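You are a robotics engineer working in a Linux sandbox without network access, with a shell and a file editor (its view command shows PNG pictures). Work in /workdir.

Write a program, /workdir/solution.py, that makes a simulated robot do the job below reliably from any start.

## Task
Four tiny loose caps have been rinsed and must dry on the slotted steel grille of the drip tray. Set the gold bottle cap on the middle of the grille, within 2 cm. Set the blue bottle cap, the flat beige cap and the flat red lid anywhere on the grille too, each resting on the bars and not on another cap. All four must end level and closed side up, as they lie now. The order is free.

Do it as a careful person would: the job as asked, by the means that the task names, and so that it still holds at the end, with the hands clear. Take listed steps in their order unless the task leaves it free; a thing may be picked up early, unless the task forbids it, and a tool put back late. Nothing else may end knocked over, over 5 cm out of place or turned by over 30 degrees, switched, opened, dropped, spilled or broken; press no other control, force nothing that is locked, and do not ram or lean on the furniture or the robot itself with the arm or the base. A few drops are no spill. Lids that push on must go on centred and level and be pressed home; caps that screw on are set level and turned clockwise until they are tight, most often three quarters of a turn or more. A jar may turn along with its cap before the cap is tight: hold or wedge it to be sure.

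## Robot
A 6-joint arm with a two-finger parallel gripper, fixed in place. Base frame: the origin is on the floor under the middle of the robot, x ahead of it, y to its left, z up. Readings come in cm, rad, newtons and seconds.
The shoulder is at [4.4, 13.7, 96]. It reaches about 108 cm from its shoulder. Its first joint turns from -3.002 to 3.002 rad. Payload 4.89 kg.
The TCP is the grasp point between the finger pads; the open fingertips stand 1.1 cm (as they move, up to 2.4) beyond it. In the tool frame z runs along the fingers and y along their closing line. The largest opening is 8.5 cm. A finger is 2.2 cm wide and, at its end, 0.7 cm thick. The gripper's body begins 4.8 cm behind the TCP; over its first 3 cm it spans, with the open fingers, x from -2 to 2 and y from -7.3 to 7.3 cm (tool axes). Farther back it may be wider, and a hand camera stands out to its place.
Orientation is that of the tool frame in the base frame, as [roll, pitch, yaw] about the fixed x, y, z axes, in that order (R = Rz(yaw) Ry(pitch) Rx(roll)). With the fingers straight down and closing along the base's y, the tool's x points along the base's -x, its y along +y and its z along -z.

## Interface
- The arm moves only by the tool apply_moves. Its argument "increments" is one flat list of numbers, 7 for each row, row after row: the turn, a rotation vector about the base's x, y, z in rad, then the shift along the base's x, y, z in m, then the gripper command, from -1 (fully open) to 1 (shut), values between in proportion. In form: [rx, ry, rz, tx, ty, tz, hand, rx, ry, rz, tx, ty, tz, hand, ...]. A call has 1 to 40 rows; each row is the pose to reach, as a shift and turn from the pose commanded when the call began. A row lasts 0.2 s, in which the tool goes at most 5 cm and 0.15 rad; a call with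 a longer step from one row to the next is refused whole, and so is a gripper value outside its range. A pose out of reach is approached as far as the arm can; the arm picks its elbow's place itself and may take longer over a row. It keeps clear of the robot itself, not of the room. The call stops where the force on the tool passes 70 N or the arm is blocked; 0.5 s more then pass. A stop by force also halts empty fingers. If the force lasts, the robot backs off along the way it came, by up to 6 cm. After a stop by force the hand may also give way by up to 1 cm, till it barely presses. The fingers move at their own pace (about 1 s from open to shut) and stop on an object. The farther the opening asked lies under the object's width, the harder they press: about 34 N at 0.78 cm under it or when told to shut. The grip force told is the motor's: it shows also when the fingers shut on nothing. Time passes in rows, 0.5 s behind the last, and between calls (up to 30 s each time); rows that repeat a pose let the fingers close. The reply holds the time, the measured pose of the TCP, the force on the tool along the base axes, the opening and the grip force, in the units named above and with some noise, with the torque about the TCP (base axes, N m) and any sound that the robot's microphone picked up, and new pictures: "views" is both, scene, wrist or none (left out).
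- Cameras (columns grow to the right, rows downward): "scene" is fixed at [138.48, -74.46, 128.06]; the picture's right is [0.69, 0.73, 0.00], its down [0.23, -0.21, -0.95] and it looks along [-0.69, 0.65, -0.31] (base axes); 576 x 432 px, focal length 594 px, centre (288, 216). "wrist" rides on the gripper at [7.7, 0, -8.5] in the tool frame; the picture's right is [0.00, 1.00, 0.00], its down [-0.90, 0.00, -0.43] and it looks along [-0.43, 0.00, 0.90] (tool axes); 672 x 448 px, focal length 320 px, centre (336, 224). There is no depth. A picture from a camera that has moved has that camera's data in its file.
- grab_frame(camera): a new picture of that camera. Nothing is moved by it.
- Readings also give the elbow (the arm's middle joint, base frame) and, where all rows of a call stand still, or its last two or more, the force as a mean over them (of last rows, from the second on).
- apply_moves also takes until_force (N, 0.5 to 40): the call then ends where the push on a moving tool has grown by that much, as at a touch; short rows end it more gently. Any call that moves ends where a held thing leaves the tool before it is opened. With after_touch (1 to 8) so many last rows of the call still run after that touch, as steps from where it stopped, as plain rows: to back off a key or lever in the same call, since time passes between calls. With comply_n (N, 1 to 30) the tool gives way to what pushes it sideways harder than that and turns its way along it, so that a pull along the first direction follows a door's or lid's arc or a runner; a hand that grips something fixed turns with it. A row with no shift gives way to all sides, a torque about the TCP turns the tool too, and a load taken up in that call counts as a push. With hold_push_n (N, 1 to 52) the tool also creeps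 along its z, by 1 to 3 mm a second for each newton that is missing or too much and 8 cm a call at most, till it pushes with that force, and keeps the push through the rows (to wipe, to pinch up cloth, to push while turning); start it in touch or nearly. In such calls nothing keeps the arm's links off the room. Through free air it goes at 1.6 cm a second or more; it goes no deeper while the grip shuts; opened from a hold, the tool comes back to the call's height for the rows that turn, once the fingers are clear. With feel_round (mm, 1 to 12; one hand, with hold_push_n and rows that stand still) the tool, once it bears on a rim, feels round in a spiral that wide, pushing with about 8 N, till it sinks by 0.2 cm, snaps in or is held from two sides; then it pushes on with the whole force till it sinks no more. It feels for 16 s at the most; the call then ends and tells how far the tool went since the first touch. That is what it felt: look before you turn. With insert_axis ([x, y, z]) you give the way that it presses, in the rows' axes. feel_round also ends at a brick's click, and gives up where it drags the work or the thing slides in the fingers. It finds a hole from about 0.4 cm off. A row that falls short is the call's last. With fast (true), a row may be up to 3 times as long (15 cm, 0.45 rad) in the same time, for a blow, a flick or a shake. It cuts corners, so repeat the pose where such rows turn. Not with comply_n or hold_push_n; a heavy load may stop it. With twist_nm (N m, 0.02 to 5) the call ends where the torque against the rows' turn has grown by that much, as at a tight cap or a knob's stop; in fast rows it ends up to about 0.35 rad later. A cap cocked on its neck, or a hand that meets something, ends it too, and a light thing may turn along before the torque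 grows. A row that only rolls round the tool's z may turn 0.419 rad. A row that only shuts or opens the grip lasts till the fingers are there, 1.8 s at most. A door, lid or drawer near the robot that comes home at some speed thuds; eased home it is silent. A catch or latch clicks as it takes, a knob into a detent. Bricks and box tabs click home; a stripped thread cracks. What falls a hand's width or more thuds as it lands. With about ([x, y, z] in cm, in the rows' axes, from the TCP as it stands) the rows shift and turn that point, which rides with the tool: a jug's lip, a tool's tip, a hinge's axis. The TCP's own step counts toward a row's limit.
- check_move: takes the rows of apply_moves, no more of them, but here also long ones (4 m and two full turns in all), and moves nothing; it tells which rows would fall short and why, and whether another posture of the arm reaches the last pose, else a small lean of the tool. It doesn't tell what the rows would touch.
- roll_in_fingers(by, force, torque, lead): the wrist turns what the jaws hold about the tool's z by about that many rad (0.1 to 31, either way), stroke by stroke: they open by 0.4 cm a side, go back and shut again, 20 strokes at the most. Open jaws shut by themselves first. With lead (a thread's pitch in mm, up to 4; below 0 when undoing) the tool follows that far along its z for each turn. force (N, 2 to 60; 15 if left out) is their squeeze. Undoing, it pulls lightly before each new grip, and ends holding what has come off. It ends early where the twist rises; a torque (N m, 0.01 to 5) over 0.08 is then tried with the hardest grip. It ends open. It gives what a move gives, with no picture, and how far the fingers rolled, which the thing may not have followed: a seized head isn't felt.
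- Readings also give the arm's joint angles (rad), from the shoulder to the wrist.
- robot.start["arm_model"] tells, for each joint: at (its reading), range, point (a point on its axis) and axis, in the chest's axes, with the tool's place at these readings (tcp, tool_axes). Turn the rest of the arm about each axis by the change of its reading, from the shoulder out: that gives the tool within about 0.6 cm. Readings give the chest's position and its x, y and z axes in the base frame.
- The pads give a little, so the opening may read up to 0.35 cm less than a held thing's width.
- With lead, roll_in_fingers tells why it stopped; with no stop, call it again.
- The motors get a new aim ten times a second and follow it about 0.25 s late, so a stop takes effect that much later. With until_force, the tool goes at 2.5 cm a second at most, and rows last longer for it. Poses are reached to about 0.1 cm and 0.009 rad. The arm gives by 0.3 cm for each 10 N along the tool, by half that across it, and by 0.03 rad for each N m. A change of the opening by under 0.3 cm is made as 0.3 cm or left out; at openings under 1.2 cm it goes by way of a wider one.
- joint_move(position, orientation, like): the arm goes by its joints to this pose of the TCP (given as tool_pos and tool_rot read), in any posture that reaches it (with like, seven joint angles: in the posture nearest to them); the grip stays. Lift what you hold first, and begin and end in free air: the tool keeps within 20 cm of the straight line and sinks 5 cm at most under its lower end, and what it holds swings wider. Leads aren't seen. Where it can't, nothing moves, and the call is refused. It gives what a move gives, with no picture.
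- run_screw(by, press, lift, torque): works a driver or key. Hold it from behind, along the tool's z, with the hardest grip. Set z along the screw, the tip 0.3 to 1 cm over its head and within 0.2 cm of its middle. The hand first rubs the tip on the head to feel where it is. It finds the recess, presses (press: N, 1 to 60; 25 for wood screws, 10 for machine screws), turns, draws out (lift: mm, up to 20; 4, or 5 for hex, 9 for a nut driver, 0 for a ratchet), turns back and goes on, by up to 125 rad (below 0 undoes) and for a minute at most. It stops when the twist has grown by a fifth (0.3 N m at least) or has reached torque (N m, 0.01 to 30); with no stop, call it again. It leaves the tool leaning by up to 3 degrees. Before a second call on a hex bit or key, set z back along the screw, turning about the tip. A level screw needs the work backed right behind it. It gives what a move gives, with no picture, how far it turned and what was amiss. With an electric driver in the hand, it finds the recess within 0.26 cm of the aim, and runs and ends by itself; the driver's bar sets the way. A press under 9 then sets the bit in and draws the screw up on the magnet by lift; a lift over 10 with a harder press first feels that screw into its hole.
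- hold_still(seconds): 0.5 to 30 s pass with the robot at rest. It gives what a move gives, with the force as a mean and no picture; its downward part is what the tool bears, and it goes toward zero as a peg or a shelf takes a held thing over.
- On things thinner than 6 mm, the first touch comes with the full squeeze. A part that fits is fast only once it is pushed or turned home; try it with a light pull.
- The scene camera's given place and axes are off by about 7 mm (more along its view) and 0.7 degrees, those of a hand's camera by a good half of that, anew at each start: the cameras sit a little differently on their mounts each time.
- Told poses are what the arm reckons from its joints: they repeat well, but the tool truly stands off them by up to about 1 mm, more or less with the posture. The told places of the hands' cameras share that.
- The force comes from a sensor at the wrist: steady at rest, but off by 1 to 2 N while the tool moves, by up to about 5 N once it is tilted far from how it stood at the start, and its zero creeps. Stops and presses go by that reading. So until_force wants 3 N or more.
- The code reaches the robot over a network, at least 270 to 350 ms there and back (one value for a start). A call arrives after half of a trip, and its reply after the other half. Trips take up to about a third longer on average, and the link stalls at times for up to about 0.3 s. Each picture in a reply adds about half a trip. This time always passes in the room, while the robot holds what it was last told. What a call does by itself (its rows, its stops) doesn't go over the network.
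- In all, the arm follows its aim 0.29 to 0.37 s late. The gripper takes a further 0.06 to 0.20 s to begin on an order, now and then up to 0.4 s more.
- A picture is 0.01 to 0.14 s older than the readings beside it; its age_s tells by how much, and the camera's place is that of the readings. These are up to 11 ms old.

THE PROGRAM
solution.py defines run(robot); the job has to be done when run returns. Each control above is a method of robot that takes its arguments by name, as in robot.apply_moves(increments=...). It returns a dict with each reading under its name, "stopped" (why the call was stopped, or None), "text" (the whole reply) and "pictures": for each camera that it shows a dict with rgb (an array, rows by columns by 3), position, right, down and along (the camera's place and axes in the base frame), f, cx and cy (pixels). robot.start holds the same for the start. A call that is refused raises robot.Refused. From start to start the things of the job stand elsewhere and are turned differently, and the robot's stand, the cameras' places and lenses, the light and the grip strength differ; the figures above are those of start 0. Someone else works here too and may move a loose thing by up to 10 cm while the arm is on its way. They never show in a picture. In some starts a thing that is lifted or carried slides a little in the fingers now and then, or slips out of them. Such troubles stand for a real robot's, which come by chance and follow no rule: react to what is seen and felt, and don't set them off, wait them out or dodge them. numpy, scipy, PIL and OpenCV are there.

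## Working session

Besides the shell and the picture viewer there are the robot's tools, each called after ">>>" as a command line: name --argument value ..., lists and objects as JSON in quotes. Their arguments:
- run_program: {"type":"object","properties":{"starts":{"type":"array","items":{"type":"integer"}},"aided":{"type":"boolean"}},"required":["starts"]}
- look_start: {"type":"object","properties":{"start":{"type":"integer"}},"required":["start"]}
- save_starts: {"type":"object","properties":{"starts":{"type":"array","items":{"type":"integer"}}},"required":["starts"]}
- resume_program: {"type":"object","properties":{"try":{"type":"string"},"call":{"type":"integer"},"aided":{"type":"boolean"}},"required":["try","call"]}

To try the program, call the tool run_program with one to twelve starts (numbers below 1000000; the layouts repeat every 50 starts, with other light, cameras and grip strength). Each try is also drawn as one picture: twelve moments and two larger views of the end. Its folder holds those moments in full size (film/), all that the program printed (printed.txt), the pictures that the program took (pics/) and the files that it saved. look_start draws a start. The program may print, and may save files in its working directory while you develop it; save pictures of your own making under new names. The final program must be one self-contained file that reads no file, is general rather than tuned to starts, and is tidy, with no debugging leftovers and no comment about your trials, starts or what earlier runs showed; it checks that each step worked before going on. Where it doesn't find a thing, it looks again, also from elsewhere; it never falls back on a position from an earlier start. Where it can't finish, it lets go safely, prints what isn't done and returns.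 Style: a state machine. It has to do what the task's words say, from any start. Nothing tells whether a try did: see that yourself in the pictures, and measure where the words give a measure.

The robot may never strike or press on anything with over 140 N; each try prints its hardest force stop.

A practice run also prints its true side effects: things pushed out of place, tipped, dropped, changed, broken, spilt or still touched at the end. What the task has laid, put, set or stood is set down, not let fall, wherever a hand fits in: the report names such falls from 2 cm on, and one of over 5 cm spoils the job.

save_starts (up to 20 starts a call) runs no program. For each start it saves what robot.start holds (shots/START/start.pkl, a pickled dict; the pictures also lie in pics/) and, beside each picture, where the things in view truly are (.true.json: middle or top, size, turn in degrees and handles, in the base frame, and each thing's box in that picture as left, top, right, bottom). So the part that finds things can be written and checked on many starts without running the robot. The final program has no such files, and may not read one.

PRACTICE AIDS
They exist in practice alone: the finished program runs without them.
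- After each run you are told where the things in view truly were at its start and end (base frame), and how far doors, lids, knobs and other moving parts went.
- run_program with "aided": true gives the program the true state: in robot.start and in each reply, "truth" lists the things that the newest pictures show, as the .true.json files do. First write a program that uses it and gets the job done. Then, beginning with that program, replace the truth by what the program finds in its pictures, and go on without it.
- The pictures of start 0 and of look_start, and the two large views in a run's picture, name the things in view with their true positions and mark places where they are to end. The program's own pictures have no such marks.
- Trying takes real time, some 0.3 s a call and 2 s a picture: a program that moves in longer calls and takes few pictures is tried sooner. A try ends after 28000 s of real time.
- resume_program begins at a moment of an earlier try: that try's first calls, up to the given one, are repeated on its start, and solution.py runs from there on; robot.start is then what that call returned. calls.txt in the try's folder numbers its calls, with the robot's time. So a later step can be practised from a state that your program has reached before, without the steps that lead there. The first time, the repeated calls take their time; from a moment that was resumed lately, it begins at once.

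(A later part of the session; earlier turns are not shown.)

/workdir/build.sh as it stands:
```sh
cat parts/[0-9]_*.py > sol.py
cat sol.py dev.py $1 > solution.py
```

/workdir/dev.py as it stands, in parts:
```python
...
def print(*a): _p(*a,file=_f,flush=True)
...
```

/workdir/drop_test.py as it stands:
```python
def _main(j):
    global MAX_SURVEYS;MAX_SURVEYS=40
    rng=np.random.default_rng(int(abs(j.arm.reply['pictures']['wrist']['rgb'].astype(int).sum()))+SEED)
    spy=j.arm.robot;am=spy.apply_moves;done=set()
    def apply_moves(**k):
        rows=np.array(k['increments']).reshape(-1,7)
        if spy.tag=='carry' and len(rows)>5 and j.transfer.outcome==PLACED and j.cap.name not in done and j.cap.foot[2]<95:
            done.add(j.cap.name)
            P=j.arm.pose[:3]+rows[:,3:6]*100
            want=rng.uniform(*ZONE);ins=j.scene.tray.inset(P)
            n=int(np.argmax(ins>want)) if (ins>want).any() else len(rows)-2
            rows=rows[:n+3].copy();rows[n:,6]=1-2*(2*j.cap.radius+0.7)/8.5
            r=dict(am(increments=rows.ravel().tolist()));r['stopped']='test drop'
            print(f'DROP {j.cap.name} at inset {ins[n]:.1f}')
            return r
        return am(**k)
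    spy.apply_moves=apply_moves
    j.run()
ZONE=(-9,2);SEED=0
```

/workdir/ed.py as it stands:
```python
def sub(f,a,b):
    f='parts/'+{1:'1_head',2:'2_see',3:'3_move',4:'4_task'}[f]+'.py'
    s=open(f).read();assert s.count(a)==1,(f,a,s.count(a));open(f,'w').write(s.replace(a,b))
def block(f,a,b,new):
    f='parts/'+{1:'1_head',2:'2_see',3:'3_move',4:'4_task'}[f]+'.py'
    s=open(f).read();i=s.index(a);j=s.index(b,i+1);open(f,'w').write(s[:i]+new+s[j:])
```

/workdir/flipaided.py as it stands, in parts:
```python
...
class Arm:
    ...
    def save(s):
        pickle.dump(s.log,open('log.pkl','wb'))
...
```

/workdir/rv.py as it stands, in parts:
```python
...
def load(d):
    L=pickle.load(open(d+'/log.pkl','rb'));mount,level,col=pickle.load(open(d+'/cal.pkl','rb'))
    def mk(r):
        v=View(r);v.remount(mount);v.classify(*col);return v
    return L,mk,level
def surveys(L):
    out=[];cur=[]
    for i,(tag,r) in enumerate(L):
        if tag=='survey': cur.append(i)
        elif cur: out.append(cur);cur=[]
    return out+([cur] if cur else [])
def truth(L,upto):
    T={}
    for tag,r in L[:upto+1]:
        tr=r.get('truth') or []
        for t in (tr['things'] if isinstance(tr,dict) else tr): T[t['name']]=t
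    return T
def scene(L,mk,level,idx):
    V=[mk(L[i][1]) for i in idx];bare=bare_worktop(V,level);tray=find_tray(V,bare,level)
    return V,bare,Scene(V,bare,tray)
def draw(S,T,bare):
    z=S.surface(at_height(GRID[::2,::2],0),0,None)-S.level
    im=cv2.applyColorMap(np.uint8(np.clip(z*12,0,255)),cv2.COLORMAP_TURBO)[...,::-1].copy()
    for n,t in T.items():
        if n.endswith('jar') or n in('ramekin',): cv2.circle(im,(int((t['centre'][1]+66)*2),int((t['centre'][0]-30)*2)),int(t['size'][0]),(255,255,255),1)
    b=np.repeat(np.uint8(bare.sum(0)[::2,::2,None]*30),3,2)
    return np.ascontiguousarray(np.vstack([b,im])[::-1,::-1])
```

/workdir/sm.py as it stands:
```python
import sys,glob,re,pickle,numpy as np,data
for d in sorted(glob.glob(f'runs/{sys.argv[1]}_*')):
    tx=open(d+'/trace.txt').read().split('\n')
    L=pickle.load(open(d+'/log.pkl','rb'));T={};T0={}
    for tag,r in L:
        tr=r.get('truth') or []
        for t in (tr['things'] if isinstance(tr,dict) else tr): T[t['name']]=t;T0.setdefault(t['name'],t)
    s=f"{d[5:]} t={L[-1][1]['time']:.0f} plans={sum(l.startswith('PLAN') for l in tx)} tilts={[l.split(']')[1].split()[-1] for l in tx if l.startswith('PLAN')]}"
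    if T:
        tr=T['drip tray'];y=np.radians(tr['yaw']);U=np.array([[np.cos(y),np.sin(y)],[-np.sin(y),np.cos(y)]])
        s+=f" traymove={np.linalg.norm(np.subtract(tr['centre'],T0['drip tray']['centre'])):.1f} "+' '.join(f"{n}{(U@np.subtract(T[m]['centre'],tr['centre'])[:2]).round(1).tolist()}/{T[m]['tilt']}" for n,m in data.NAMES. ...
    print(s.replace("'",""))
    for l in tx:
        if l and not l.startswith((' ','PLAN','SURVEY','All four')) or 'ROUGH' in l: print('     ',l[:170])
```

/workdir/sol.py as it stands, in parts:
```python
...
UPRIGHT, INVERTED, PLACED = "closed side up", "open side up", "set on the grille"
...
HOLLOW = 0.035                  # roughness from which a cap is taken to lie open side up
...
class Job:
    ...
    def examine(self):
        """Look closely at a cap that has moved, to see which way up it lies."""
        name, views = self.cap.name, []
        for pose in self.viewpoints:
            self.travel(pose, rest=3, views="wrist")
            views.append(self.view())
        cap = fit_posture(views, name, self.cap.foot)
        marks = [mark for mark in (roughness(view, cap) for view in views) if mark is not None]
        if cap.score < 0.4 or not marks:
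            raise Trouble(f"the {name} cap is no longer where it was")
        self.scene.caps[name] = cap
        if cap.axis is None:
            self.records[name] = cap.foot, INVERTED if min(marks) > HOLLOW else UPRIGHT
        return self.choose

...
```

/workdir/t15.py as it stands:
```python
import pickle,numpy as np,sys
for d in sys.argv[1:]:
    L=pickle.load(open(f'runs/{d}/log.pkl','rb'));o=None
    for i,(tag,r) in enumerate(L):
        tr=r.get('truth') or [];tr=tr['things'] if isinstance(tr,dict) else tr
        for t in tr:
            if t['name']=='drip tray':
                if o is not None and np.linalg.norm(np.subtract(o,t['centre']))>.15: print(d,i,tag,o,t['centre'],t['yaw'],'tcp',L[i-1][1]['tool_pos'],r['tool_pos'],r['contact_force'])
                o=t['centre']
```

>>> run_program --starts '[69,70,73,74,75,76,78,79]' --aided true

```text
start 69: the program ran to its end; ended at 477 s after 164 calls; force stops 0; side effects: none; picture: runs/017_start69/film.png
truly, at the start (base frame, cm): olive oil bottle cap middle [66.0, 12.0, 94.1], turned -90.0 degrees; drip tray middle [84.8, -2.6, 94.8], turned 102.0 degrees; seasoned salt jar cap middle [66.0, -27.0, 93.6], turned -90.0 degrees; white wine vinegar bottle cap middle [66.0, -14.0, 94.0], turned -90.0 degrees; curry powder jar lid middle [66.0, -1.0, 93.7], turned -90.0 degrees
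truly, at the end (base frame, cm): olive oil bottle cap middle [84.9, -2.8, 97.8], turned -103.0 degrees; drip tray middle [84.7, -2.6, 94.8], turned 102.0 degrees; seasoned salt jar cap middle [83.4, 4.3, 97.3], turned -63.0 degrees; white wine vinegar bottle cap middle [91.0, -12.7, 97.7], turned -85.0 degrees; curry powder jar lid middle [82.6, -14.5, 97.4], turned -99.0 degrees

start 70: the program ran to its end; ended at 566 s after 185 calls; force stops 0; side effects: none; picture: runs/017_start70/film.png
truly, at the start (base frame, cm): olive oil bottle cap middle [71.0, 17.0, 94.1], turned -90.0 degrees; drip tray middle [107.5, -11.9, 94.8], turned -4.0 degrees; seasoned salt jar cap middle [71.0, -22.0, 93.6], turned -90.0 degrees; white wine vinegar bottle cap middle [71.0, -9.0, 94.0], turned -90.0 degrees; curry powder jar lid middle [71.0, 4.0, 93.7], turned -90.0 degrees
truly, at the end (base frame, cm): olive oil bottle cap middle [107.9, -12.2, 97.8], turned -103.0 degrees; drip tray middle [107.5, -11.9, 94.8], turned -4.0 degrees; seasoned salt jar cap middle [96.6, -15.2, 97.3], turned -80.0 degrees; white wine vinegar bottle cap middle [102.1, -15.8, 97.7], turned -92.0 degrees; curry powder jar lid middle [100.1, -7.4, 97.4], turned -94.0 degrees
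truly, parts that move: kitchen scale tare button slides from 0 (shut) to 2 (open) mm: -0 at the start, -0 to -0 on the way, -0 at the end

start 73: the program ran to its end; ended at 537 s after 184 calls; force stops 0; side effects: none; picture: runs/017_start73/film.png
truly, at the start (base frame, cm): olive oil bottle cap middle [66.0, 12.0, 94.1], turned -90.0 degrees; drip tray middle [100.6, -17.7, 94.8], turned 8.0 degrees; seasoned salt jar cap middle [66.0, -27.0, 93.6], turned -90.0 degrees; white wine vinegar bottle cap middle [66.0, -14.0, 94.0], turned -90.0 degrees; curry powder jar lid middle [66.0, -1.0, 93.7], turned -90.0 degrees
truly, at the end (base frame, cm): olive oil bottle cap middle [101.0, -17.7, 97.8], turned -114.0 degrees; drip tray middle [100.6, -17.7, 94.8], turned 8.0 degrees; seasoned salt jar cap middle [89.5, -15.4, 97.3], turned -79.0 degrees; white wine vinegar bottle cap middle [107.7, -12.9, 97.7], turned -76.0 degrees; curry powder jar lid middle [90.4, -23.0, 97.4], turned -105.0 degrees

start 74: the program ran to its end; ended at 587 s after 204 calls; force stops 0; side effects: none; picture: runs/017_start74/film.png
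truly, at the start (base frame, cm): olive oil bottle cap middle [71.0, 17.0, 94.1], turned -90.0 degrees; drip tray middle [108.5, -5.2, 94.8], turned 41.0 degrees; seasoned salt jar cap middle [71.0, -22.0, 93.6], turned -90.0 degrees; white wine vinegar bottle cap middle [71.0, -9.0, 94.0], turned -90.0 degrees; curry powder jar lid middle [71.0, 4.0, 93.7], turned -90.0 degrees
truly, at the end (base frame, cm): olive oil bottle cap middle [108.4, -5.3, 97.8], turned -98.0 degrees; drip tray middle [108.5, -5.2, 94.8], turned 41.0 degrees; seasoned salt jar cap middle [97.5, -9.7, 97.3], turned -76.0 degrees; white wine vinegar bottle cap middle [104.3, -8.9, 97.7], turned -86.0 degrees; curry powder jar lid middle [102.8, -15.6, 97.4], turned -103.0 degrees
truly, parts that move: grinder head turns from 0 (shut) to 360 (open) degrees: -0 at the start, -0 to -0 on the way, -0 at the end; kitchen scale tare button slides from 0 (shut) to 2 (open) mm: -0 at the start, -0 to -0 on the way, -0 at the end

start 75: the program ran to its end; ended at 521 s after 164 calls; force stops 0; side effects: none; picture: runs/017_start75/film.png
truly, at the start (base frame, cm): olive oil bottle cap middle [66.0, 7.0, 94.1], turned -90.0 degrees; drip tray middle [101.3, -19.5, 94.8], turned 144.0 degrees; seasoned salt jar cap middle [66.0, -32.0, 93.6], turned -90.0 degrees; white wine vinegar bottle cap middle [66.0, -19.0, 94.0], turned -90.0 degrees; curry powder jar lid middle [66.0, -6.0, 93.7], turned -90.0 degrees
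truly, at the end (base frame, cm): olive oil bottle cap middle [101.1, -19.2, 97.8], turned -110.0 degrees; drip tray middle [101.3, -19.5, 94.8], turned 144.0 degrees; seasoned salt jar cap middle [92.8, -18.0, 97.3], turned -74.0 degrees; white wine vinegar bottle cap middle [97.5, -11.6, 97.7], turned -79.0 degrees; curry powder jar lid middle [104.0, -23.9, 97.4], turned -98.0 degrees

start 76: the program ran to its end; ended at 492 s after 164 calls; force stops 0; side effects: none; picture: runs/017_start76/film.png
truly, at the start (base frame, cm): olive oil bottle cap middle [66.0, 7.0, 94.1], turned -90.0 degrees; drip tray middle [91.8, -17.1, 94.8], turned -51.0 degrees; seasoned salt jar cap middle [66.0, -32.0, 93.6], turned -90.0 degrees; white wine vinegar bottle cap middle [66.0, -19.0, 94.0], turned -90.0 degrees; curry powder jar lid middle [66.0, -6.0, 93.7], turned -90.0 degrees
truly, at the end (base frame, cm): olive oil bottle cap middle [91.9, -17.0, 97.8], turned -109.0 degrees; drip tray middle [91.8, -17.1, 94.8], turned -51.0 degrees; seasoned salt jar cap middle [84.1, -13.8, 97.3], turned -72.0 degrees; white wine vinegar bottle cap middle [96.6, -23.0, 97.7], turned -85.0 degrees; curry powder jar lid middle [88.7, -7.1, 97.4], turned -88.0 degrees
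truly, parts that move: grinder head turns from 0 (shut) to 360 (open) degrees: -0 at the start, -0 to -0 on the way, -0 at the end

start 78: the program ran to its end; ended at 467 s after 164 calls; force stops 0; side effects: none; picture: runs/017_start78/film.png
truly, at the start (base frame, cm): olive oil bottle cap middle [66.0, 12.0, 94.1], turned -90.0 degrees; drip tray middle [95.3, -9.4, 94.8], turned -44.0 degrees; seasoned salt jar cap middle [66.0, -27.0, 93.6], turned -90.0 degrees; white wine vinegar bottle cap middle [66.0, -14.0, 94.0], turned -90.0 degrees; curry powder jar lid middle [66.0, -1.0, 93.7], turned -90.0 degrees
truly, at the end (base frame, cm): olive oil bottle cap middle [95.5, -9.5, 97.8], turned -112.0 degrees; drip tray middle [95.3, -9.4, 94.8], turned -44.0 degrees; seasoned salt jar cap middle [88.7, -3.3, 97.3], turned -69.0 degrees; white wine vinegar bottle cap middle [100.8, -14.6, 97.7], turned -86.0 degrees; curry powder jar lid middle [96.2, -3.7, 97.4], turned -91.0 degrees; seasoned salt jar middle [89.5, 15.8, 96.5], turned 99.0 degrees

start 79: the program ran to its end; ended at 496 s after 164 calls; force stops 0; side effects: none; picture: runs/017_start79/film.png
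truly, at the start (base frame, cm): olive oil bottle cap middle [61.0, 7.0, 94.1], turned -90.0 degrees; drip tray middle [97.0, -12.8, 94.8], turned -9.0 degrees; seasoned salt jar cap middle [61.0, -32.0, 93.6], turned -90.0 degrees; white wine vinegar bottle cap middle [61.0, -19.0, 94.0], turned -90.0 degrees; curry powder jar lid middle [61.0, -6.0, 93.7], turned -90.0 degrees; seasoned salt jar middle [80.1, 23.2, 96.5], turned 150.0 degrees
truly, at the end (base frame, cm): olive oil bottle cap middle [97.6, -12.7, 97.8], turned -104.0 degrees; drip tray middle [97.4, -12.9, 94.8], turned -9.0 degrees; seasoned salt jar cap middle [91.0, -7.8, 97.3], turned -65.0 degrees; white wine vinegar bottle cap middle [105.0, -13.9, 97.7], turned -78.0 degrees; curry powder jar lid middle [89.5, -15.9, 97.4], turned -96.0 degrees; seasoned salt jar middle [80.1, 23.2, 96.5], turned 150.0 degrees
truly, parts that move: grinder head turns from 0 (shut) to 360 (open) degrees: -0 at the start, -0 to -0 on the way, -0 at the end
```

```bash
cd /workdir && python sm2.py 017 | sed 's/r0\.0[0-9]* r0\.[0-9]*/R/g; s/Trouble in approach: the [a-z]* cap is no longer where it was./gone/g; s/ s0\.[0-9]*//g'; python sm.py 017 | grep "^017" | sed 's/tilts=.*traymove/traymove/'
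```

```text
== 017_start69
{10 BELIEF tray [1.4 4.8]} [10 gold in-7.1  t50. >set] {16 The tray has moved by 4 cm.} {31 BELIEF blue [ 6.7 -4.6  0. ]} [31 blue in-12.6  t20. >set] {32 gone} R [45 blue in-12.6  t20. >set] {65 BELIEF tray [-1.2 -3.9]} [65 red in-9.8  t20. >set] {71 The tray has moved by 5 cm.} R [88 gold in7.7  t20. >set] R [110 blue in4.3  t20. >set] {130 BELIEF beige [1.  1.6 0. ]} [130 beige in-15.6  t20. >set] {131 gone} R [144 beige in-15.2  t20. >set]
== 017_start70
{10 BELIEF tray [ 3.4 -7.1]} [10 gold in-22.8  t30. >set] {16 The tray has moved by 7 cm.} [31 gold in1.2  t40. >set] {51 BELIEF blue [1.8 9.5 0. ]} [51 blue in-21.5  t30. >set] {52 gone} R [65 blue in-21.6  t30. >set] {85 BELIEF tray [ 2.6 -7.6]} [85 red in-22.4  t25. >set] {91 The tray has moved by 5 cm.} {92 The tray has moved by 2 cm.} R [109 gold in8.2  t40. >set] R [131 blue in4.4  t30. >set] {151 BELIEF beige [-0.7  7.3  0. ]} [151 beige in-20.6  t20. >set] {152 gone} R [165 beige in-20.6  t20. >set]
== 017_start73
{10 BELIEF tray [-0.6 -5.8]} [10 gold in-26.0  t30. >set] {16 The tray has moved by 6 cm.} {31 BELIEF blue [2.8 2.3 0. ]} [31 blue in-18.7  t35. >set] {32 gone} R [45 blue in-18.8  t35. >set] {65 BELIEF tray [-1.3  7.4]} [65 red in-16.7  t20. >set] {71 The tray has moved by 7 cm.} R [88 gold in8.2  t25. >set] R [110 blue in4.3  t40. >set] {130 BELIEF beige [ 2.8 -0.6  0. ]} [130 beige in-20.3  t20. >set] {131 gone} R [144 beige in-20.3  t20. >set] {150 Trouble in carry: a move ended early (stopped in row 7: the held thing left the tool; the commanded pose is no} R [164 beige in-17.0  t20. >set]
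== 017_start74
{10 BELIEF tray [-2.4  6.5]} [10 gold in-33.2  t25. >set] {16 The tray has moved by 7 cm.} [31 gold in4.3  t40. >set] {51 BELIEF blue [-3.7 -0.7  0. ]} [51 blue in-14.8  t35. >set] {52 gone} R [65 blue in-14.8  t35. >set] {85 BELIEF tray [0.3 5.3]} [85 red in-23.5  t20. >set] {91 The tray has moved by 5 cm.} R [108 gold in8.2  t40. >set] R [130 blue in4.3  t40. >set] [150 red in2.0  t30. >set] {170 BELIEF beige [-2.7 -2.2  0. ]} [170 beige in-23.4  t20. >set] {171 gone} R [184 beige in-23.3  t20. >set]
== 017_start75
{10 BELIEF tray [0.2 6.3]} [10 gold in-28.3  t25. >set] {16 The tray has moved by 6 cm.} {31 BELIEF blue [1.7 4.5 0. ]} [31 blue in-13.0  t20. >set] {32 gone} R [45 blue in-13.0  t20. >set] {65 BELIEF tray [2.6 2.5]} [65 red in-20.6  t35. >set] {71 The tray has moved by 3 cm.} R [88 gold in7.4  t30. >set] R [110 blue in4.3  t20. >set] {130 BELIEF beige [ 2.3 -2.7  0. ]} [130 beige in-22.6  t20. >set] {131 gone} R [144 beige in-22.7  t20. >set]
== 017_start76
{10 BELIEF tray [3.8 8.2]} [10 gold in-19.7  t20. >set] {16 The tray has moved by 9 cm.} {31 BELIEF blue [-3.  -2.5  0. ]} [31 blue in-13.1  t20. >set] {32 gone} R [45 blue in-13.0  t20. >set] {65 BELIEF tray [7.3 2.2]} [65 red in-9.3  t20. >set] {71 The tray has moved by 5 cm.} R [88 gold in7.6  t20. >set] R [110 blue in8.3  t20. >set] {130 BELIEF beige [-1.2 -1.2  0. ]} [130 beige in-21.0  t20. >set] {131 gone} R [144 beige in-21.1  t20. >set]
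== 017_start78
{10 BELIEF tray [-5.1  6.3]} [10 gold in-20.8  t20. >set] {16 The tray has moved by 8 cm.} {31 BELIEF blue [-3.2 -1.5  0. ]} [31 blue in-15.1  t25. >set] {32 gone} R [45 blue in-15.0  t25. >set] {65 BELIEF tray [-3.8 -3.2]} [65 red in-11.9  t20. >set] {71 The tray has moved by 2 cm.} R [88 gold in7.4  t20. >set] R [110 blue in8.2  t25. >set] {130 BELIEF beige [0.9 1.7 0. ]} [130 beige in-24.6  t20. >set] {131 gone} R [144 beige in-24.6  t20. >set]
== 017_start79
{10 BELIEF tray [-6.   3.4]} [10 gold in-23.3  t30. >set] {16 The tray has moved by 7 cm.} {31 BELIEF blue [-8.1 -0.3  0. ]} [31 blue in-19.8  t35. >set] {32 gone} R [45 blue in-19.9  t35. >set] {65 BELIEF tray [2.8 2.1]} [65 red in-21.8  t20. >set] {71 The tray has moved by 3 cm.} R [88 gold in7.8  t20. >set] R [110 blue in8.1  t35. >set] {130 BELIEF beige [ 5.4 -0.   0. ]} [130 beige in-17.8  t20. >set] {131 gone} R [144 beige in-17.8  t20. >set]
017_start69 t=477 plans=8 traymove=0.1 gold[-0.2, -0.2]/0 blue[-11.2, -4.1]/0 red[-11.2, 4.5]/0 beige[7.0, -0.2]/0
017_start70 t=566 plans=9 traymove=0.0 gold[0.4, -0.3]/0 blue[-5.1, -4.3]/0 red[-7.7, 4.0]/0 beige[-10.6, -4.1]/0
017_start73 t=537 plans=9 traymove=0.0 gold[0.4, -0.1]/0 blue[7.7, 3.8]/0 red[-10.8, -3.8]/0 beige[-10.7, 3.8]/0
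017_start74 t=587 plans=10 traymove=0.0 gold[-0.1, -0.0]/0 blue[-5.6, -0.0]/0 red[-11.1, -4.1]/0 beige[-11.3, 3.8]/0
017_start75 t=520 plans=8 traymove=0.0 gold[0.3, -0.1]/0 blue[7.7, -4.2]/0 red[-4.8, 2.0]/0 beige[7.8, 3.8]/0
017_start76 t=492 plans=8 traymove=0.0 gold[-0.0, 0.1]/0 blue[7.6, 0.0]/0 red[-9.7, 3.9]/0 beige[-7.4, -3.9]/0
017_start78 t=466 plans=8 traymove=0.0 gold[0.2, 0.1]/0 blue[7.6, 0.1]/0 red[-3.3, 4.7]/0 beige[-9.0, -0.2]/0
017_start79 t=496 plans=8 traymove=0.4 gold[0.2, 0.2]/0 blue[7.7, 0.2]/0 red[-7.3, -4.2]/0 beige[-7.1, 4.0]/0
```

```bash
cd /workdir && cat > e6.py <<'E'
from ed import *
sub(4,'''        if cap.axis is None:
            self.records[name] = cap.foot, INVERTED if min(marks) > HOLLOW else UPRIGHT
''','''        _, before = self.records.get(name, (None, None))
        if cap.axis is None:
            self.records[name] = cap.foot, INVERTED if min(marks) > HOLLOW else PLACED if before == PLACED else UPRIGHT
''')
E
python e6.py; sh build.sh; sed -n 58,70p runs/014_start54/calls.txt | cut -c1-100
```

```text
58 176.9 s apply_moves
59 178.4 s apply_moves
60 180.2 s apply_moves
61 183.3 s apply_moves
62 186.3 s apply_moves
63 189.0 s apply_moves
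64 191.5 s apply_moves
65 194.2 s apply_moves
66 197.0 s apply_moves
67 199.5 s apply_moves
68 202.4 s apply_moves
69 211.2 s apply_moves
70 213.7 s apply_moves
```

>>> resume_program --try "014_start54" --call 68 --aided true

```text
start 54: the program ran to its end; ended at 599 s after 132 calls; force stops 0; side effects: none; picture: runs/018_start54/film.png
truly, at the start (base frame, cm): olive oil bottle cap middle [66.0, 12.0, 94.1], turned -90.0 degrees; drip tray middle [91.0, -17.0, 94.8], turned 73.0 degrees; seasoned salt jar cap middle [66.0, -27.0, 93.6], turned -90.0 degrees; white wine vinegar bottle cap middle [66.0, -14.0, 94.0], turned -90.0 degrees; curry powder jar lid middle [66.0, -1.0, 93.7], turned -90.0 degrees; dip dish middle [88.0, -51.0, 94.5], turned -90.0 degrees; ramekin middle [92.0, -40.0, 95.3], turned -90.0 degrees
truly, at the end (base frame, cm): olive oil bottle cap middle [90.7, -17.3, 97.8], turned -98.0 degrees; drip tray middle [91.0, -17.0, 94.8], turned 73.0 degrees; seasoned salt jar cap middle [83.8, -26.8, 97.3], turned -86.0 degrees; white wine vinegar bottle cap middle [91.5, -29.0, 97.7], turned -114.0 degrees; curry powder jar lid middle [92.7, -10.3, 97.4], turned -96.0 degrees; seasoned salt jar middle [80.0, 23.2, 96.5], turned -28.0 degrees
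```

>>> resume_program --try "014_start63" --call 68 --aided true

```text
start 63: the program ran to its end; ended at 804 s after 194 calls; force stops 0; side effects: none; picture: runs/019_start63/film.png
truly, at the start (base frame, cm): olive oil bottle cap middle [66.0, 12.0, 94.1], turned -90.0 degrees; drip tray middle [94.5, -18.9, 94.8], turned -27.0 degrees; seasoned salt jar cap middle [66.0, -27.0, 93.6], turned -90.0 degrees; white wine vinegar bottle cap middle [66.0, -14.0, 94.0], turned -90.0 degrees; curry powder jar lid middle [66.0, -1.0, 93.7], turned -90.0 degrees
truly, at the end (base frame, cm): olive oil bottle cap middle [94.9, -20.3, 97.8], turned -141.0 degrees; drip tray middle [94.8, -19.9, 94.8], turned -25.0 degrees; seasoned salt jar cap middle [86.6, -20.5, 97.3], turned -81.0 degrees; white wine vinegar bottle cap middle [101.5, -23.4, 97.7], turned -96.0 degrees; curry powder jar lid middle [90.0, -13.4, 97.4], turned -99.0 degrees; curry powder jar middle [83.4, 23.1, 98.5], turned -126.0 degrees
```

```bash
cd /workdir && ls runs | tail -3; for b in 018 019; do python sm2.py $b; done
```

```text
017_start79
018_start54
019_start63
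== 018_start54
[10 gold in8.2  s0.69 t20. >set] [30 blue in-2.2 side s0.83 t20. >None] [50 blue in-5.8 side s0.81 t-35. >None] r0.0063 r0.0065 [72 blue in-5.9  s0.85 t20. >set] [92 red in-19.9  s0.85 t20. >set] [112 beige in-12.8  s0.87 t20. >set]
== 019_start63
[10 gold in8.2  s0.68 t20. >set] [30 blue in-2.0 side s0.82 t50. >None] [50 blue in-4.1 side s0.79 t20. >None] [70 blue in-6.8 side s0.76 t-35. >None] r0.1321 r0.0934 [92 blue in-6.5  s0.73 t-35. >None] [112 blue in-7.1 side s0.74 t-35. >None] r0.0033 r0.0035 [134 blue in-7.2  s0.79 t30. >set] [154 red in-18.9  s0.84 t20. >set] [174 beige in-10.5  s0.84 t20. >set]
```

```bash
cd /workdir && sed -i 's/ZONE=(-9,2)/ZONE=(-5,4)/' drop_test.py && sh build.sh drop_test.py; rm -rf runs/00[0-8]_* runs/017_*; df -h /workdir | tail -1
```

```text
/dev/vda        252G   11G   71G  14% /
```

>>> run_program --starts '[102,115,120,122,123,125,129,116,107,105]' --aided true

```text
start 102: the program ran to its end; ended at 731 s after 232 calls; force stops 0; side effects: none; picture: runs/020_start102/film.png
truly, at the start (base frame, cm): olive oil bottle cap middle [66.0, 12.0, 94.1], turned -90.0 degrees; drip tray middle [99.2, -24.2, 94.8], turned -3.0 degrees; seasoned salt jar cap middle [66.0, -27.0, 93.6], turned -90.0 degrees; white wine vinegar bottle cap middle [66.0, -14.0, 94.0], turned -90.0 degrees; curry powder jar lid middle [66.0, -1.0, 93.7], turned -90.0 degrees
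truly, at the end (base frame, cm): olive oil bottle cap middle [99.4, -24.4, 97.8], turned -73.0 degrees; drip tray middle [99.2, -24.2, 94.8], turned -3.0 degrees; seasoned salt jar cap middle [88.4, -23.8, 97.3], turned -85.0 degrees; white wine vinegar bottle cap middle [93.7, -28.1, 97.7], turned -137.0 degrees; curry powder jar lid middle [94.0, -20.2, 97.4], turned -109.0 degrees
truly, parts that move: kitchen scale tare button slides from 0 (shut) to 2 (open) mm: -0 at the start, -0 to -0 on the way, -0 at the end

start 115: the program ran to its end; ended at 497 s after 170 calls; force stops 0; side effects: drip tray was pushed out of place; picture: runs/020_start115/film.png
truly, at the start (base frame, cm): olive oil bottle cap middle [71.0, 12.0, 94.1], turned -90.0 degrees; drip tray middle [103.4, -13.6, 94.8], turned -20.0 degrees; seasoned salt jar cap middle [71.0, -27.0, 93.6], turned -90.0 degrees; white wine vinegar bottle cap middle [71.0, -14.0, 94.0], turned -90.0 degrees; curry powder jar lid middle [71.0, -1.0, 93.7], turned -90.0 degrees
truly, at the end (base frame, cm): olive oil bottle cap middle [99.8, -17.6, 97.8], turned -106.0 degrees; drip tray middle [100.2, -17.5, 94.8], turned -21.0 degrees; seasoned salt jar cap middle [89.9, -13.6, 97.3], turned -56.0 degrees; white wine vinegar bottle cap middle [96.3, -12.1, 97.7], turned -75.0 degrees; curry powder jar lid middle [93.5, -19.2, 97.4], turned -101.0 degrees

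start 120: the program ran to its end; ended at 502 s after 170 calls; force stops 0; side effects: none; picture: runs/020_start120/film.png
truly, at the start (base frame, cm): olive oil bottle cap middle [71.0, 17.0, 94.1], turned -90.0 degrees; drip tray middle [107.5, -11.9, 94.8], turned -4.0 degrees; seasoned salt jar cap middle [71.0, -22.0, 93.6], turned -90.0 degrees; white wine vinegar bottle cap middle [71.0, -9.0, 94.0], turned -90.0 degrees; curry powder jar lid middle [71.0, 4.0, 93.7], turned -90.0 degrees
truly, at the end (base frame, cm): olive oil bottle cap middle [107.9, -12.3, 97.8], turned -119.0 degrees; drip tray middle [107.5, -11.9, 94.8], turned -4.0 degrees; seasoned salt jar cap middle [97.0, -11.2, 97.3], turned -75.0 degrees; white wine vinegar bottle cap middle [102.1, -15.6, 97.7], turned -79.0 degrees; curry powder jar lid middle [102.6, -7.6, 97.4], turned -98.0 degrees

start 122: the program ran to its end; ended at 985 s after 336 calls; force stops 0; side effects: none; picture: runs/020_start122/film.png
truly, at the start (base frame, cm): olive oil bottle cap middle [71.0, 12.0, 94.1], turned -90.0 degrees; drip tray middle [104.8, -4.9, 94.8], turned 2.0 degrees; seasoned salt jar cap middle [71.0, -27.0, 93.6], turned -90.0 degrees; white wine vinegar bottle cap middle [71.0, -14.0, 94.0], turned -90.0 degrees; curry powder jar lid middle [71.0, -1.0, 93.7], turned -90.0 degrees
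truly, at the end (base frame, cm): olive oil bottle cap middle [105.1, -5.2, 97.8], turned -139.0 degrees; drip tray middle [104.8, -4.9, 94.8], turned 2.0 degrees; seasoned salt jar cap middle [94.2, -5.6, 97.3], turned -75.0 degrees; white wine vinegar bottle cap middle [99.8, -9.4, 97.7], turned -1.0 degrees; curry powder jar lid middle [99.5, -1.2, 97.4], turned 62.0 degrees
truly, parts that move: grinder head turns from 0 (shut) to 360 (open) degrees: -0 at the start, -0 to -0 on the way, -0 at the end

start 123: the program ran to its end; ended at 665 s after 232 calls; force stops 0; side effects: none; picture: runs/020_start123/film.png
truly, at the start (base frame, cm): olive oil bottle cap middle [66.0, 12.0, 94.1], turned -90.0 degrees; drip tray middle [100.6, -17.7, 94.8], turned 8.0 degrees; seasoned salt jar cap middle [66.0, -27.0, 93.6], turned -90.0 degrees; white wine vinegar bottle cap middle [66.0, -14.0, 94.0], turned -90.0 degrees; curry powder jar lid middle [66.0, -1.0, 93.7], turned -90.0 degrees
truly, at the end (base frame, cm): olive oil bottle cap middle [100.7, -17.7, 97.8], turned -114.0 degrees; drip tray middle [100.6, -17.7, 94.8], turned 8.0 degrees; seasoned salt jar cap middle [89.9, -19.1, 97.3], turned -82.0 degrees; white wine vinegar bottle cap middle [95.9, -22.3, 97.7], turned -66.0 degrees; curry powder jar lid middle [94.8, -14.2, 97.4], turned -100.0 degrees

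start 125: the program ran to its end; ended at 1178 s after 378 calls; force stops 0; side effects: none; picture: runs/020_start125/film.png
truly, at the start (base frame, cm): olive oil bottle cap middle [66.0, 7.0, 94.1], turned -90.0 degrees; drip tray middle [101.3, -19.5, 94.8], turned 144.0 degrees; seasoned salt jar cap middle [66.0, -32.0, 93.6], turned -90.0 degrees; white wine vinegar bottle cap middle [66.0, -19.0, 94.0], turned -90.0 degrees; curry powder jar lid middle [66.0, -6.0, 93.7], turned -90.0 degrees
truly, at the end (base frame, cm): olive oil bottle cap middle [101.0, -19.4, 97.8], turned 95.0 degrees; drip tray middle [101.3, -19.5, 94.8], turned 144.0 degrees; seasoned salt jar cap middle [92.1, -13.0, 97.3], turned -8.0 degrees; white wine vinegar bottle cap middle [99.0, -12.9, 97.7], turned -170.0 degrees; curry powder jar lid middle [94.3, -19.2, 97.4], turned 134.0 degrees
truly, parts that move: grinder head turns from 0 (shut) to 360 (open) degrees: -0 at the start, -0 to -0 on the way, -0 at the end

start 129: the program ran to its end; ended at 1375 s after 440 calls; force stops 0; side effects: none; picture: runs/020_start129/film.png
truly, at the start (base frame, cm): olive oil bottle cap middle [61.0, 7.0, 94.1], turned -90.0 degrees; drip tray middle [97.0, -12.8, 94.8], turned -9.0 degrees; seasoned salt jar cap middle [61.0, -32.0, 93.6], turned -90.0 degrees; white wine vinegar bottle cap middle [61.0, -19.0, 94.0], turned -90.0 degrees; curry powder jar lid middle [61.0, -6.0, 93.7], turned -90.0 degrees; seasoned salt jar middle [80.1, 23.2, 96.5], turned 150.0 degrees
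truly, at the end (base frame, cm): olive oil bottle cap middle [97.2, -12.8, 97.8], turned 103.0 degrees; drip tray middle [97.0, -12.8, 94.8], turned -9.0 degrees; seasoned salt jar cap middle [89.4, -15.9, 97.3], turned -76.0 degrees; white wine vinegar bottle cap middle [104.5, -14.0, 97.7], turned -102.0 degrees; curry powder jar lid middle [90.7, -7.7, 97.4], turned 50.0 degrees; seasoned salt jar middle [80.1, 23.2, 96.5], turned 150.0 degrees
truly, parts that move: kitchen scale tare button slides from 0 (shut) to 2 (open) mm: -0 at the start, -0 to -0 on the way, -0 at the end; grinder head turns from 0 (shut) to 360 (open) degrees: -0 at the start, -0 to -0 on the way, -0 at the end

start 116: the program ran to its end; ended at 788 s after 258 calls; force stops 0; side effects: wine vinegar/cap doesn't lie flat; picture: runs/020_start116/film.png
truly, at the start (base frame, cm): olive oil bottle cap middle [66.0, 7.0, 94.1], turned -90.0 degrees; drip tray middle [96.2, -18.6, 94.8], turned 165.0 degrees; seasoned salt jar cap middle [66.0, -32.0, 93.6], turned -90.0 degrees; white wine vinegar bottle cap middle [66.0, -19.0, 94.0], turned -90.0 degrees; curry powder jar lid middle [66.0, -6.0, 93.7], turned -90.0 degrees
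truly, at the end (base frame, cm): olive oil bottle cap middle [96.2, -18.9, 97.8], turned 49.0 degrees; drip tray middle [96.2, -18.6, 94.8], turned 165.0 degrees; seasoned salt jar cap middle [90.5, -12.9, 97.3], turned 144.0 degrees; white wine vinegar bottle cap middle [103.7, -43.0, 94.6], turned 145.0 degrees; curry powder jar lid middle [105.3, -21.5, 97.4], turned -98.0 degrees; seasoned salt jar middle [79.4, 12.6, 96.5], turned 46.0 degrees; curry powder jar middle [92.7, 4.6, 98.5], turned -3.0 degrees

start 107: the program ran to its end; ended at 906 s after 296 calls; force stops 0; side effects: none; picture: runs/020_start107/film.png
truly, at the start (base frame, cm): olive oil bottle cap middle [61.0, 12.0, 94.1], turned -90.0 degrees; drip tray middle [87.7, -14.3, 94.8], turned 172.0 degrees; seasoned salt jar cap middle [61.0, -27.0, 93.6], turned -90.0 degrees; white wine vinegar bottle cap middle [61.0, -14.0, 94.0], turned -90.0 degrees; curry powder jar lid middle [61.0, -1.0, 93.7], turned -90.0 degrees; seasoned salt jar middle [70.2, 41.5, 96.5], turned 43.0 degrees
truly, at the end (base frame, cm): olive oil bottle cap middle [87.9, -14.3, 97.8], turned -122.0 degrees; drip tray middle [87.7, -14.3, 94.8], turned 172.0 degrees; seasoned salt jar cap middle [80.7, -13.6, 97.3], turned 95.0 degrees; white wine vinegar bottle cap middle [99.3, -12.0, 97.7], turned 79.0 degrees; curry powder jar lid middle [96.6, -19.7, 97.4], turned -97.0 degrees; curry powder jar middle [80.4, 20.7, 98.5], turned -162.0 degrees
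truly, parts that move: grinder head turns from 0 (shut) to 360 (open) degrees: -0 at the start, -0 to -0 on the way, -0 at the end

start 105: the program ran to its end; ended at 527 s after 170 calls; force stops 0; side effects: none; picture: runs/020_start105/film.png
truly, at the start (base frame, cm): olive oil bottle cap middle [61.0, 12.0, 94.1], turned -90.0 degrees; drip tray middle [83.7, -14.5, 94.8], turned -23.0 degrees; seasoned salt jar cap middle [61.0, -27.0, 93.6], turned -90.0 degrees; white wine vinegar bottle cap middle [61.0, -14.0, 94.0], turned -90.0 degrees; curry powder jar lid middle [61.0, -1.0, 93.7], turned -90.0 degrees; curry powder jar middle [76.1, 15.8, 98.5], turned 142.0 degrees
truly, at the end (base frame, cm): olive oil bottle cap middle [83.8, -14.9, 97.8], turned -106.0 degrees; drip tray middle [83.7, -14.5, 94.8], turned -23.0 degrees; seasoned salt jar cap middle [77.2, -12.0, 97.3], turned -75.0 degrees; white wine vinegar bottle cap middle [95.4, -15.5, 97.7], turned -73.0 degrees; curry powder jar lid middle [92.4, -22.8, 97.4], turned -93.0 degrees; curry powder jar middle [76.1, 15.8, 98.5], turned 142.0 degrees
truly, parts that move: grinder head turns from 0 (shut) to 360 (open) degrees: -0 at the start, -0 to -0 on the way, -0 at the end
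```

```bash
cd /workdir && python sm2.py 020 | sed 's/r0\.0[0-9]* r0\.[0-9]*/R/g; s/r0\.[0-9]* r0\.[0-9]*/I/g; s/ s0\.[0-9]*//g; s/\[[0-9]* [a-z]* in-[0-9.]* \(side\)\? t-35. >None\]/Q/g; s/\[[0-9]* [a-z]* in/[/g'; python sm.py 020 | grep "^020" | sed 's/tilts=.*traymove/traymove/'
```

```text
== 020_start102
[-26.4  t25. >set] 
  gold @ -1.8: R [-3.1  t-30. >set] [-18.5  t20. >set] 
  blue @ -4.2: I [-3.9  t20. >open] Q Q R [-8.3  t20. >set] [-19.0  t20. >set] 
  red @ -0.6: R [-9.8  t20. >set] [-17.7  t20. >set] 
  beige @ 4.4: R [2.1  t20. >set]
== 020_start105
[-15.2  t20. >set] 
  gold @ -3.2: R [-4.1  t20. >set] [-5.9  t20. >set] 
  blue @ -1.2: R [-3.6  t20. >set] [-10.9  t20. >set] 
  red @ -2.9: R [-3.8  t20. >set] [-12.1  t20. >set] 
  beige @ 3.0: R [2.1  t20. >set]
== 020_start107
[-14.7  t20. >set] 
  gold @ 0.7: R [1.9  t20. >set] [-11.4  t20. >set] 
  blue @ -0.2: I Q Q R [-6.6  t20. >set] [-13.0  t20. >set] 
  red @ 3.5: R [2.9  t20. >set] [-9.7  t20. >set] 
  beige @ 0.5: R [-4.4  t20. >open] Q R Q Q R [-12.1  t20. >set]
== 020_start115
[-23.8  t30. >set] 
  gold @ 1.1: R [1.2  t25. >set] [-12.8  t20. >set] 
  blue @ 0.2: R [1.7  t20. >set] [-17.4  t20. >set] 
  red @ -2.1: R [-3.8  t20. >set] [-10.9  t20. >set] 
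  beige @ -3.8: R [-5.7  t20. >set]
== 020_start116
[-20.5  t20. >set] 
  gold @ -3.2: I [-2.2  t10. >open] Q Q R [-8.9  t20. >set] [-13.7  t30. >set] 
  blue @ -1.8: [-17.2  t35. >set] 
  red @ 2.1: R [2.0  t35. >set] [-12.7  t20. >set] 
  beige @ -1.3: R Q Q R [-8.8  t20. >set] {258 Not done: the blue cap.}{'blue': ([103.8, -43.1, 93.1], 52, 0.81, -13.0)}
== 020_start120
[-22.7  t40. >set] 
  gold @ 4.1: R [4.6  t40. >set] [-21.6  t30. >set] 
  blue @ 2.5: R [0.8  t30. >set] [-22.4  t25. >set] 
  red @ 2.8: R [1.3  t25. >set] [-20.6  t20. >set] 
  beige @ -2.0: R [-3.0  t20. >set]
== 020_start122
[-18.0  t30. >set] 
  gold @ -1.9: I [-4.4  t20. >open] Q Q R [-7.9  t30. >set] [-18.9  t20. >set] 
  blue @ -2.2: I Q Q R [-9.7  t20. >set] [-18.5  t20. >set] 
  red @ 1.0: I [-5.5  t20. >open] Q Q R [-11.2  t20. >set] [-19.7  t20. >set] 
  beige @ -2.3: R [-2.9  t20. >set]
== 020_start123
[-26.5  t25. >set] 
  gold @ 3.4: R [4.0  t25. >set] [-18.6  t20. >set] 
  blue @ -4.2: I Q [-9.5 side t20. >None] Q R [-14.3  t20. >set] [-16.2  t20. >set] 
  red @ 4.3: R [4.2  t20. >set] [-20.2  t20. >set] 
  beige @ -2.7: R [-3.1  t20. >set]
== 020_start125
[-28.3  t25. >set] 
  gold @ -1.9: I Q Q R [-5.1  t25. >set] [-13.5  t20. >set] 
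  blue @ -1.2: Q I Q Q R [-23.3  t20. >set] [-20.7  t20. >set] 
  red @ -0.8: I [-6.4  t20. >open] Q Q R [-5.4  t20. >set] [-22.2  t20. >set] 
  beige @ -0.3: R Q Q R [-6.1  t20. >set]
== 020_start129
[-23.4  t20. >set] 
  gold @ 1.5: I [-5.5  t20. >open] Q Q R [-10.8  t20. >set] [-19.4  t30. >set] 
  blue @ -2.1: I [-10.3  t20. >open] Q Q R [-8.5  t30. >set] [-21.3  t20. >set] 
  red @ -0.6: R Q I Q [-6.3 side t20. >None] Q R [-9.2  t20. >set] [-17.7  t20. >set] 
  beige @ 1.2: R [-5.2  t20. >open] Q Q R [-8.2  t20. >set]
020_start102 t=730 plans=11 traymove=0.0 gold[0.2, -0.2]/0 blue[-5.3, -4.2]/0 red[-5.4, 3.7]/0 beige[-10.8, -0.2]/0
020_start105 t=527 plans=8 traymove=0.0 gold[0.2, -0.3]/0 blue[11.2, 3.7]/0 red[11.3, -4.2]/0 beige[-7.0, -0.2]/0
020_start107 t=906 plans=14 traymove=0.0 gold[-0.2, -0.0]/0 blue[-11.2, -3.9]/0 red[-9.6, 4.1]/0 beige[7.0, 0.3]/0
020_start115 t=497 plans=8 traymove=5.0 gold[-0.3, -0.2]/0 blue[-5.6, 3.6]/0 red[-5.6, -4.0]/0 beige[-11.0, -0.1]/0
020_start116 t=788 plans=12 traymove=0.0 gold[-0.1, 0.3]/0 blue[-13.6, 21.6]/90 red[-9.5, 0.4]/0 beige[7.0, -4.0]/0
020_start120 t=502 plans=8 traymove=0.0 gold[0.4, -0.4]/0 blue[-5.1, -4.1]/0 red[-5.2, 3.9]/0 beige[-10.5, -0.0]/0
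020_start122 t=985 plans=16 traymove=0.0 gold[0.3, -0.3]/0 blue[-5.2, -4.3]/0 red[-5.2, 3.9]/0 beige[-10.6, -0.3]/0
020_start123 t=665 plans=11 traymove=0.0 gold[0.1, -0.0]/0 blue[-5.3, -3.9]/0 red[-5.3, 4.3]/0 beige[-10.8, 0.1]/0
020_start125 t=1177 plans=18 traymove=0.0 gold[0.3, 0.1]/0 blue[5.7, -4.0]/0 red[5.8, 3.9]/0 beige[11.3, 0.1]/0
020_start129 t=1374 plans=21 traymove=0.0 gold[0.2, 0.0]/0 blue[7.6, -0.0]/0 red[-7.0, 4.1]/0 beige[-7.0, -4.3]/0
```

```bash
cd /workdir && python t15.py 020_start115; grep -n -B3 -A4 "MOVED drip" runs/020_start115/trace.txt | cut -c1-170 | head -30; cat > t19.py <<'E'
import sys
from rv import *
from PIL import Image
d=sys.argv[1];L,mk,level=load(d);idx=surveys(L)[int(sys.argv[2])];V,bare,S=scene(L,mk,level,idx)
im=draw(S,truth(L,idx[-1]),bare)
Image.fromarray(np.hstack([cv2.resize(im,(353,560)),cv2.resize(V[1].rgb,(840,560))])).save('v/a.png')
E
python t19.py runs/020_start116 -1
```

```text
020_start115 16 carry [103.4, -13.6, 94.8] [100.2, -17.5, 94.8] -21.0 tcp [70.61, 11.82, 97.38] [93.82, -9.01, 101.12] [0.0, 0.3, -1.1]
16-      14 grasp 55.9 [70.62, 11.81, 95.9] F [-0.8, -0.3, 0.3] w 3.31 23.2  
17-      15 lift 57.3 [70.61, 11.82, 97.38] F [-0.5, -0.8, -1.1] w 3.31 22.5  
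18-      16 carry 62.1 [93.82, -9.01, 101.12] F [0.0, 0.3, -1.1] w 3.99 0.0  
19:   MOVED drip tray [103.4, -13.6, 94.8] [100.2, -17.5, 94.8] 0
20-DROP gold at inset 1.1
21-Trouble in carry: a move ended early (test drop).
22-      17 retreat 64.1 [93.81, -9.01, 101.12] F [-0.2, 0.3, -0.6] w 4.52 0.0  
23-      18 retreat 65.9 [93.08, -9.08, 104.13] F [0.0, -0.1, 0.8] w 4.52 0.1  
```

View /workdir/v/a.png

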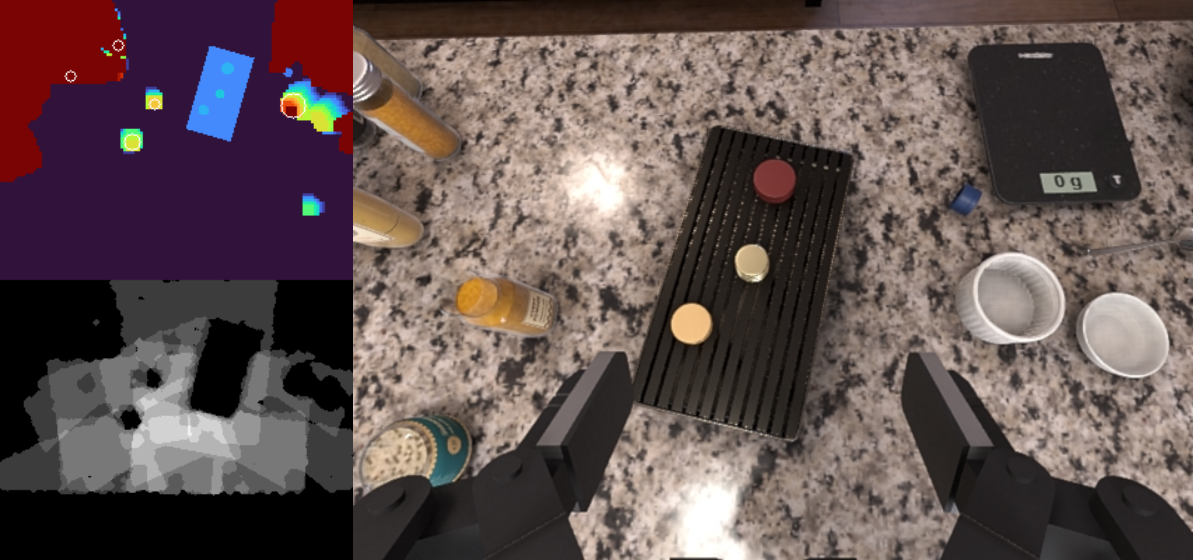

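```bash
cd /workdir && cat > t20.py <<'E'
import glob,re,numpy as np,json,collections
T=[];C=collections.defaultdict(list);few=0;lev=[]
for f in glob.glob('runs/01[2-9]_*/trace.txt')+glob.glob('runs/02*/trace.txt'):
    for l in open(f):
        if l.startswith('SURVEY'):
            T.append((float(re.search(r'\] -?\d+ ([\d.]+) \[',l)[1]),f[5:-10]));c=eval(l[l.index('[('):]);few+=len(c)<4;lev.append(float(l.split()[1]))
            for a,b,ax,s in c: C[a,b[2]>95,ax is not None].append((s,f[5:-10]))
print(len(T),few,'tray',np.percentile([t[0] for t in T],[0,1,10,50]),min(T),'level',min(lev),max(lev))
for k in sorted(C): print(k,len(C[k]),np.percentile([t[0] for t in C[k]],[0,2,50]).round(2),min(C[k])[1])
H={}
for f in glob.glob('shots/*/pics/*.true.json'):
    j=json.load(open(f))
    for t in (j['things'] if isinstance(j,dict) else j): H[t['name']]=t['size']
print(H)
import pickle
print({tuple(np.round(pickle.load(open(f,'rb'))['chest position'],0).tolist()) for f in glob.glob('shots/*/start.pkl')})
E
python t20.py
```

```text
515 0 tray [0.44 0.45 0.48 0.53] (0.44, '012_start6') level 92.79 93.3
('beige', False, False) 442 [0.78 0.83 0.87] 020_start107
('beige', False, True) 10 [0.82 0.82 0.84] 014_start59
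('beige', True, False) 63 [0.67 0.67 0.81] 013_start14
('blue', False, False) 213 [0.7  0.73 0.86] 014_start59
('blue', False, True) 44 [0.74 0.74 0.82] 015_start63
('blue', True, False) 258 [0.64 0.72 0.83] 013_start14
('gold', False, False) 96 [0.55 0.64 0.74] 012_start0
('gold', False, True) 10 [0.64 0.64 0.74] 015_start63
('gold', True, False) 409 [0.43 0.46 0.65] 013_start27
('red', False, False) 330 [0.73 0.77 0.86] 020_start125
('red', False, True) 6 [0.82 0.82 0.85] 020_start125
('red', True, False) 179 [0.62 0.63 0.79] 013_start17
{'olive oil bottle cap': [3.3, 3.3, 2.2], 'drip tray': [31.0, 16.6, 3.7], 'seasoned salt jar cap': [3.8, 3.7, 1.3], 'white wine vinegar bottle cap': [3.3, 3.2, 2.0], 'curry powder jar lid': [4.5, 4.4, 1.4], 'seasoned salt jar': [6.9, 6.9, 7.1], 'curry powder jar': [4.8, 4.8, 11.0], 'ramekin': [9.0, 8.8, 4.6]}
{(0.0, -0.0, 96.0)}
```

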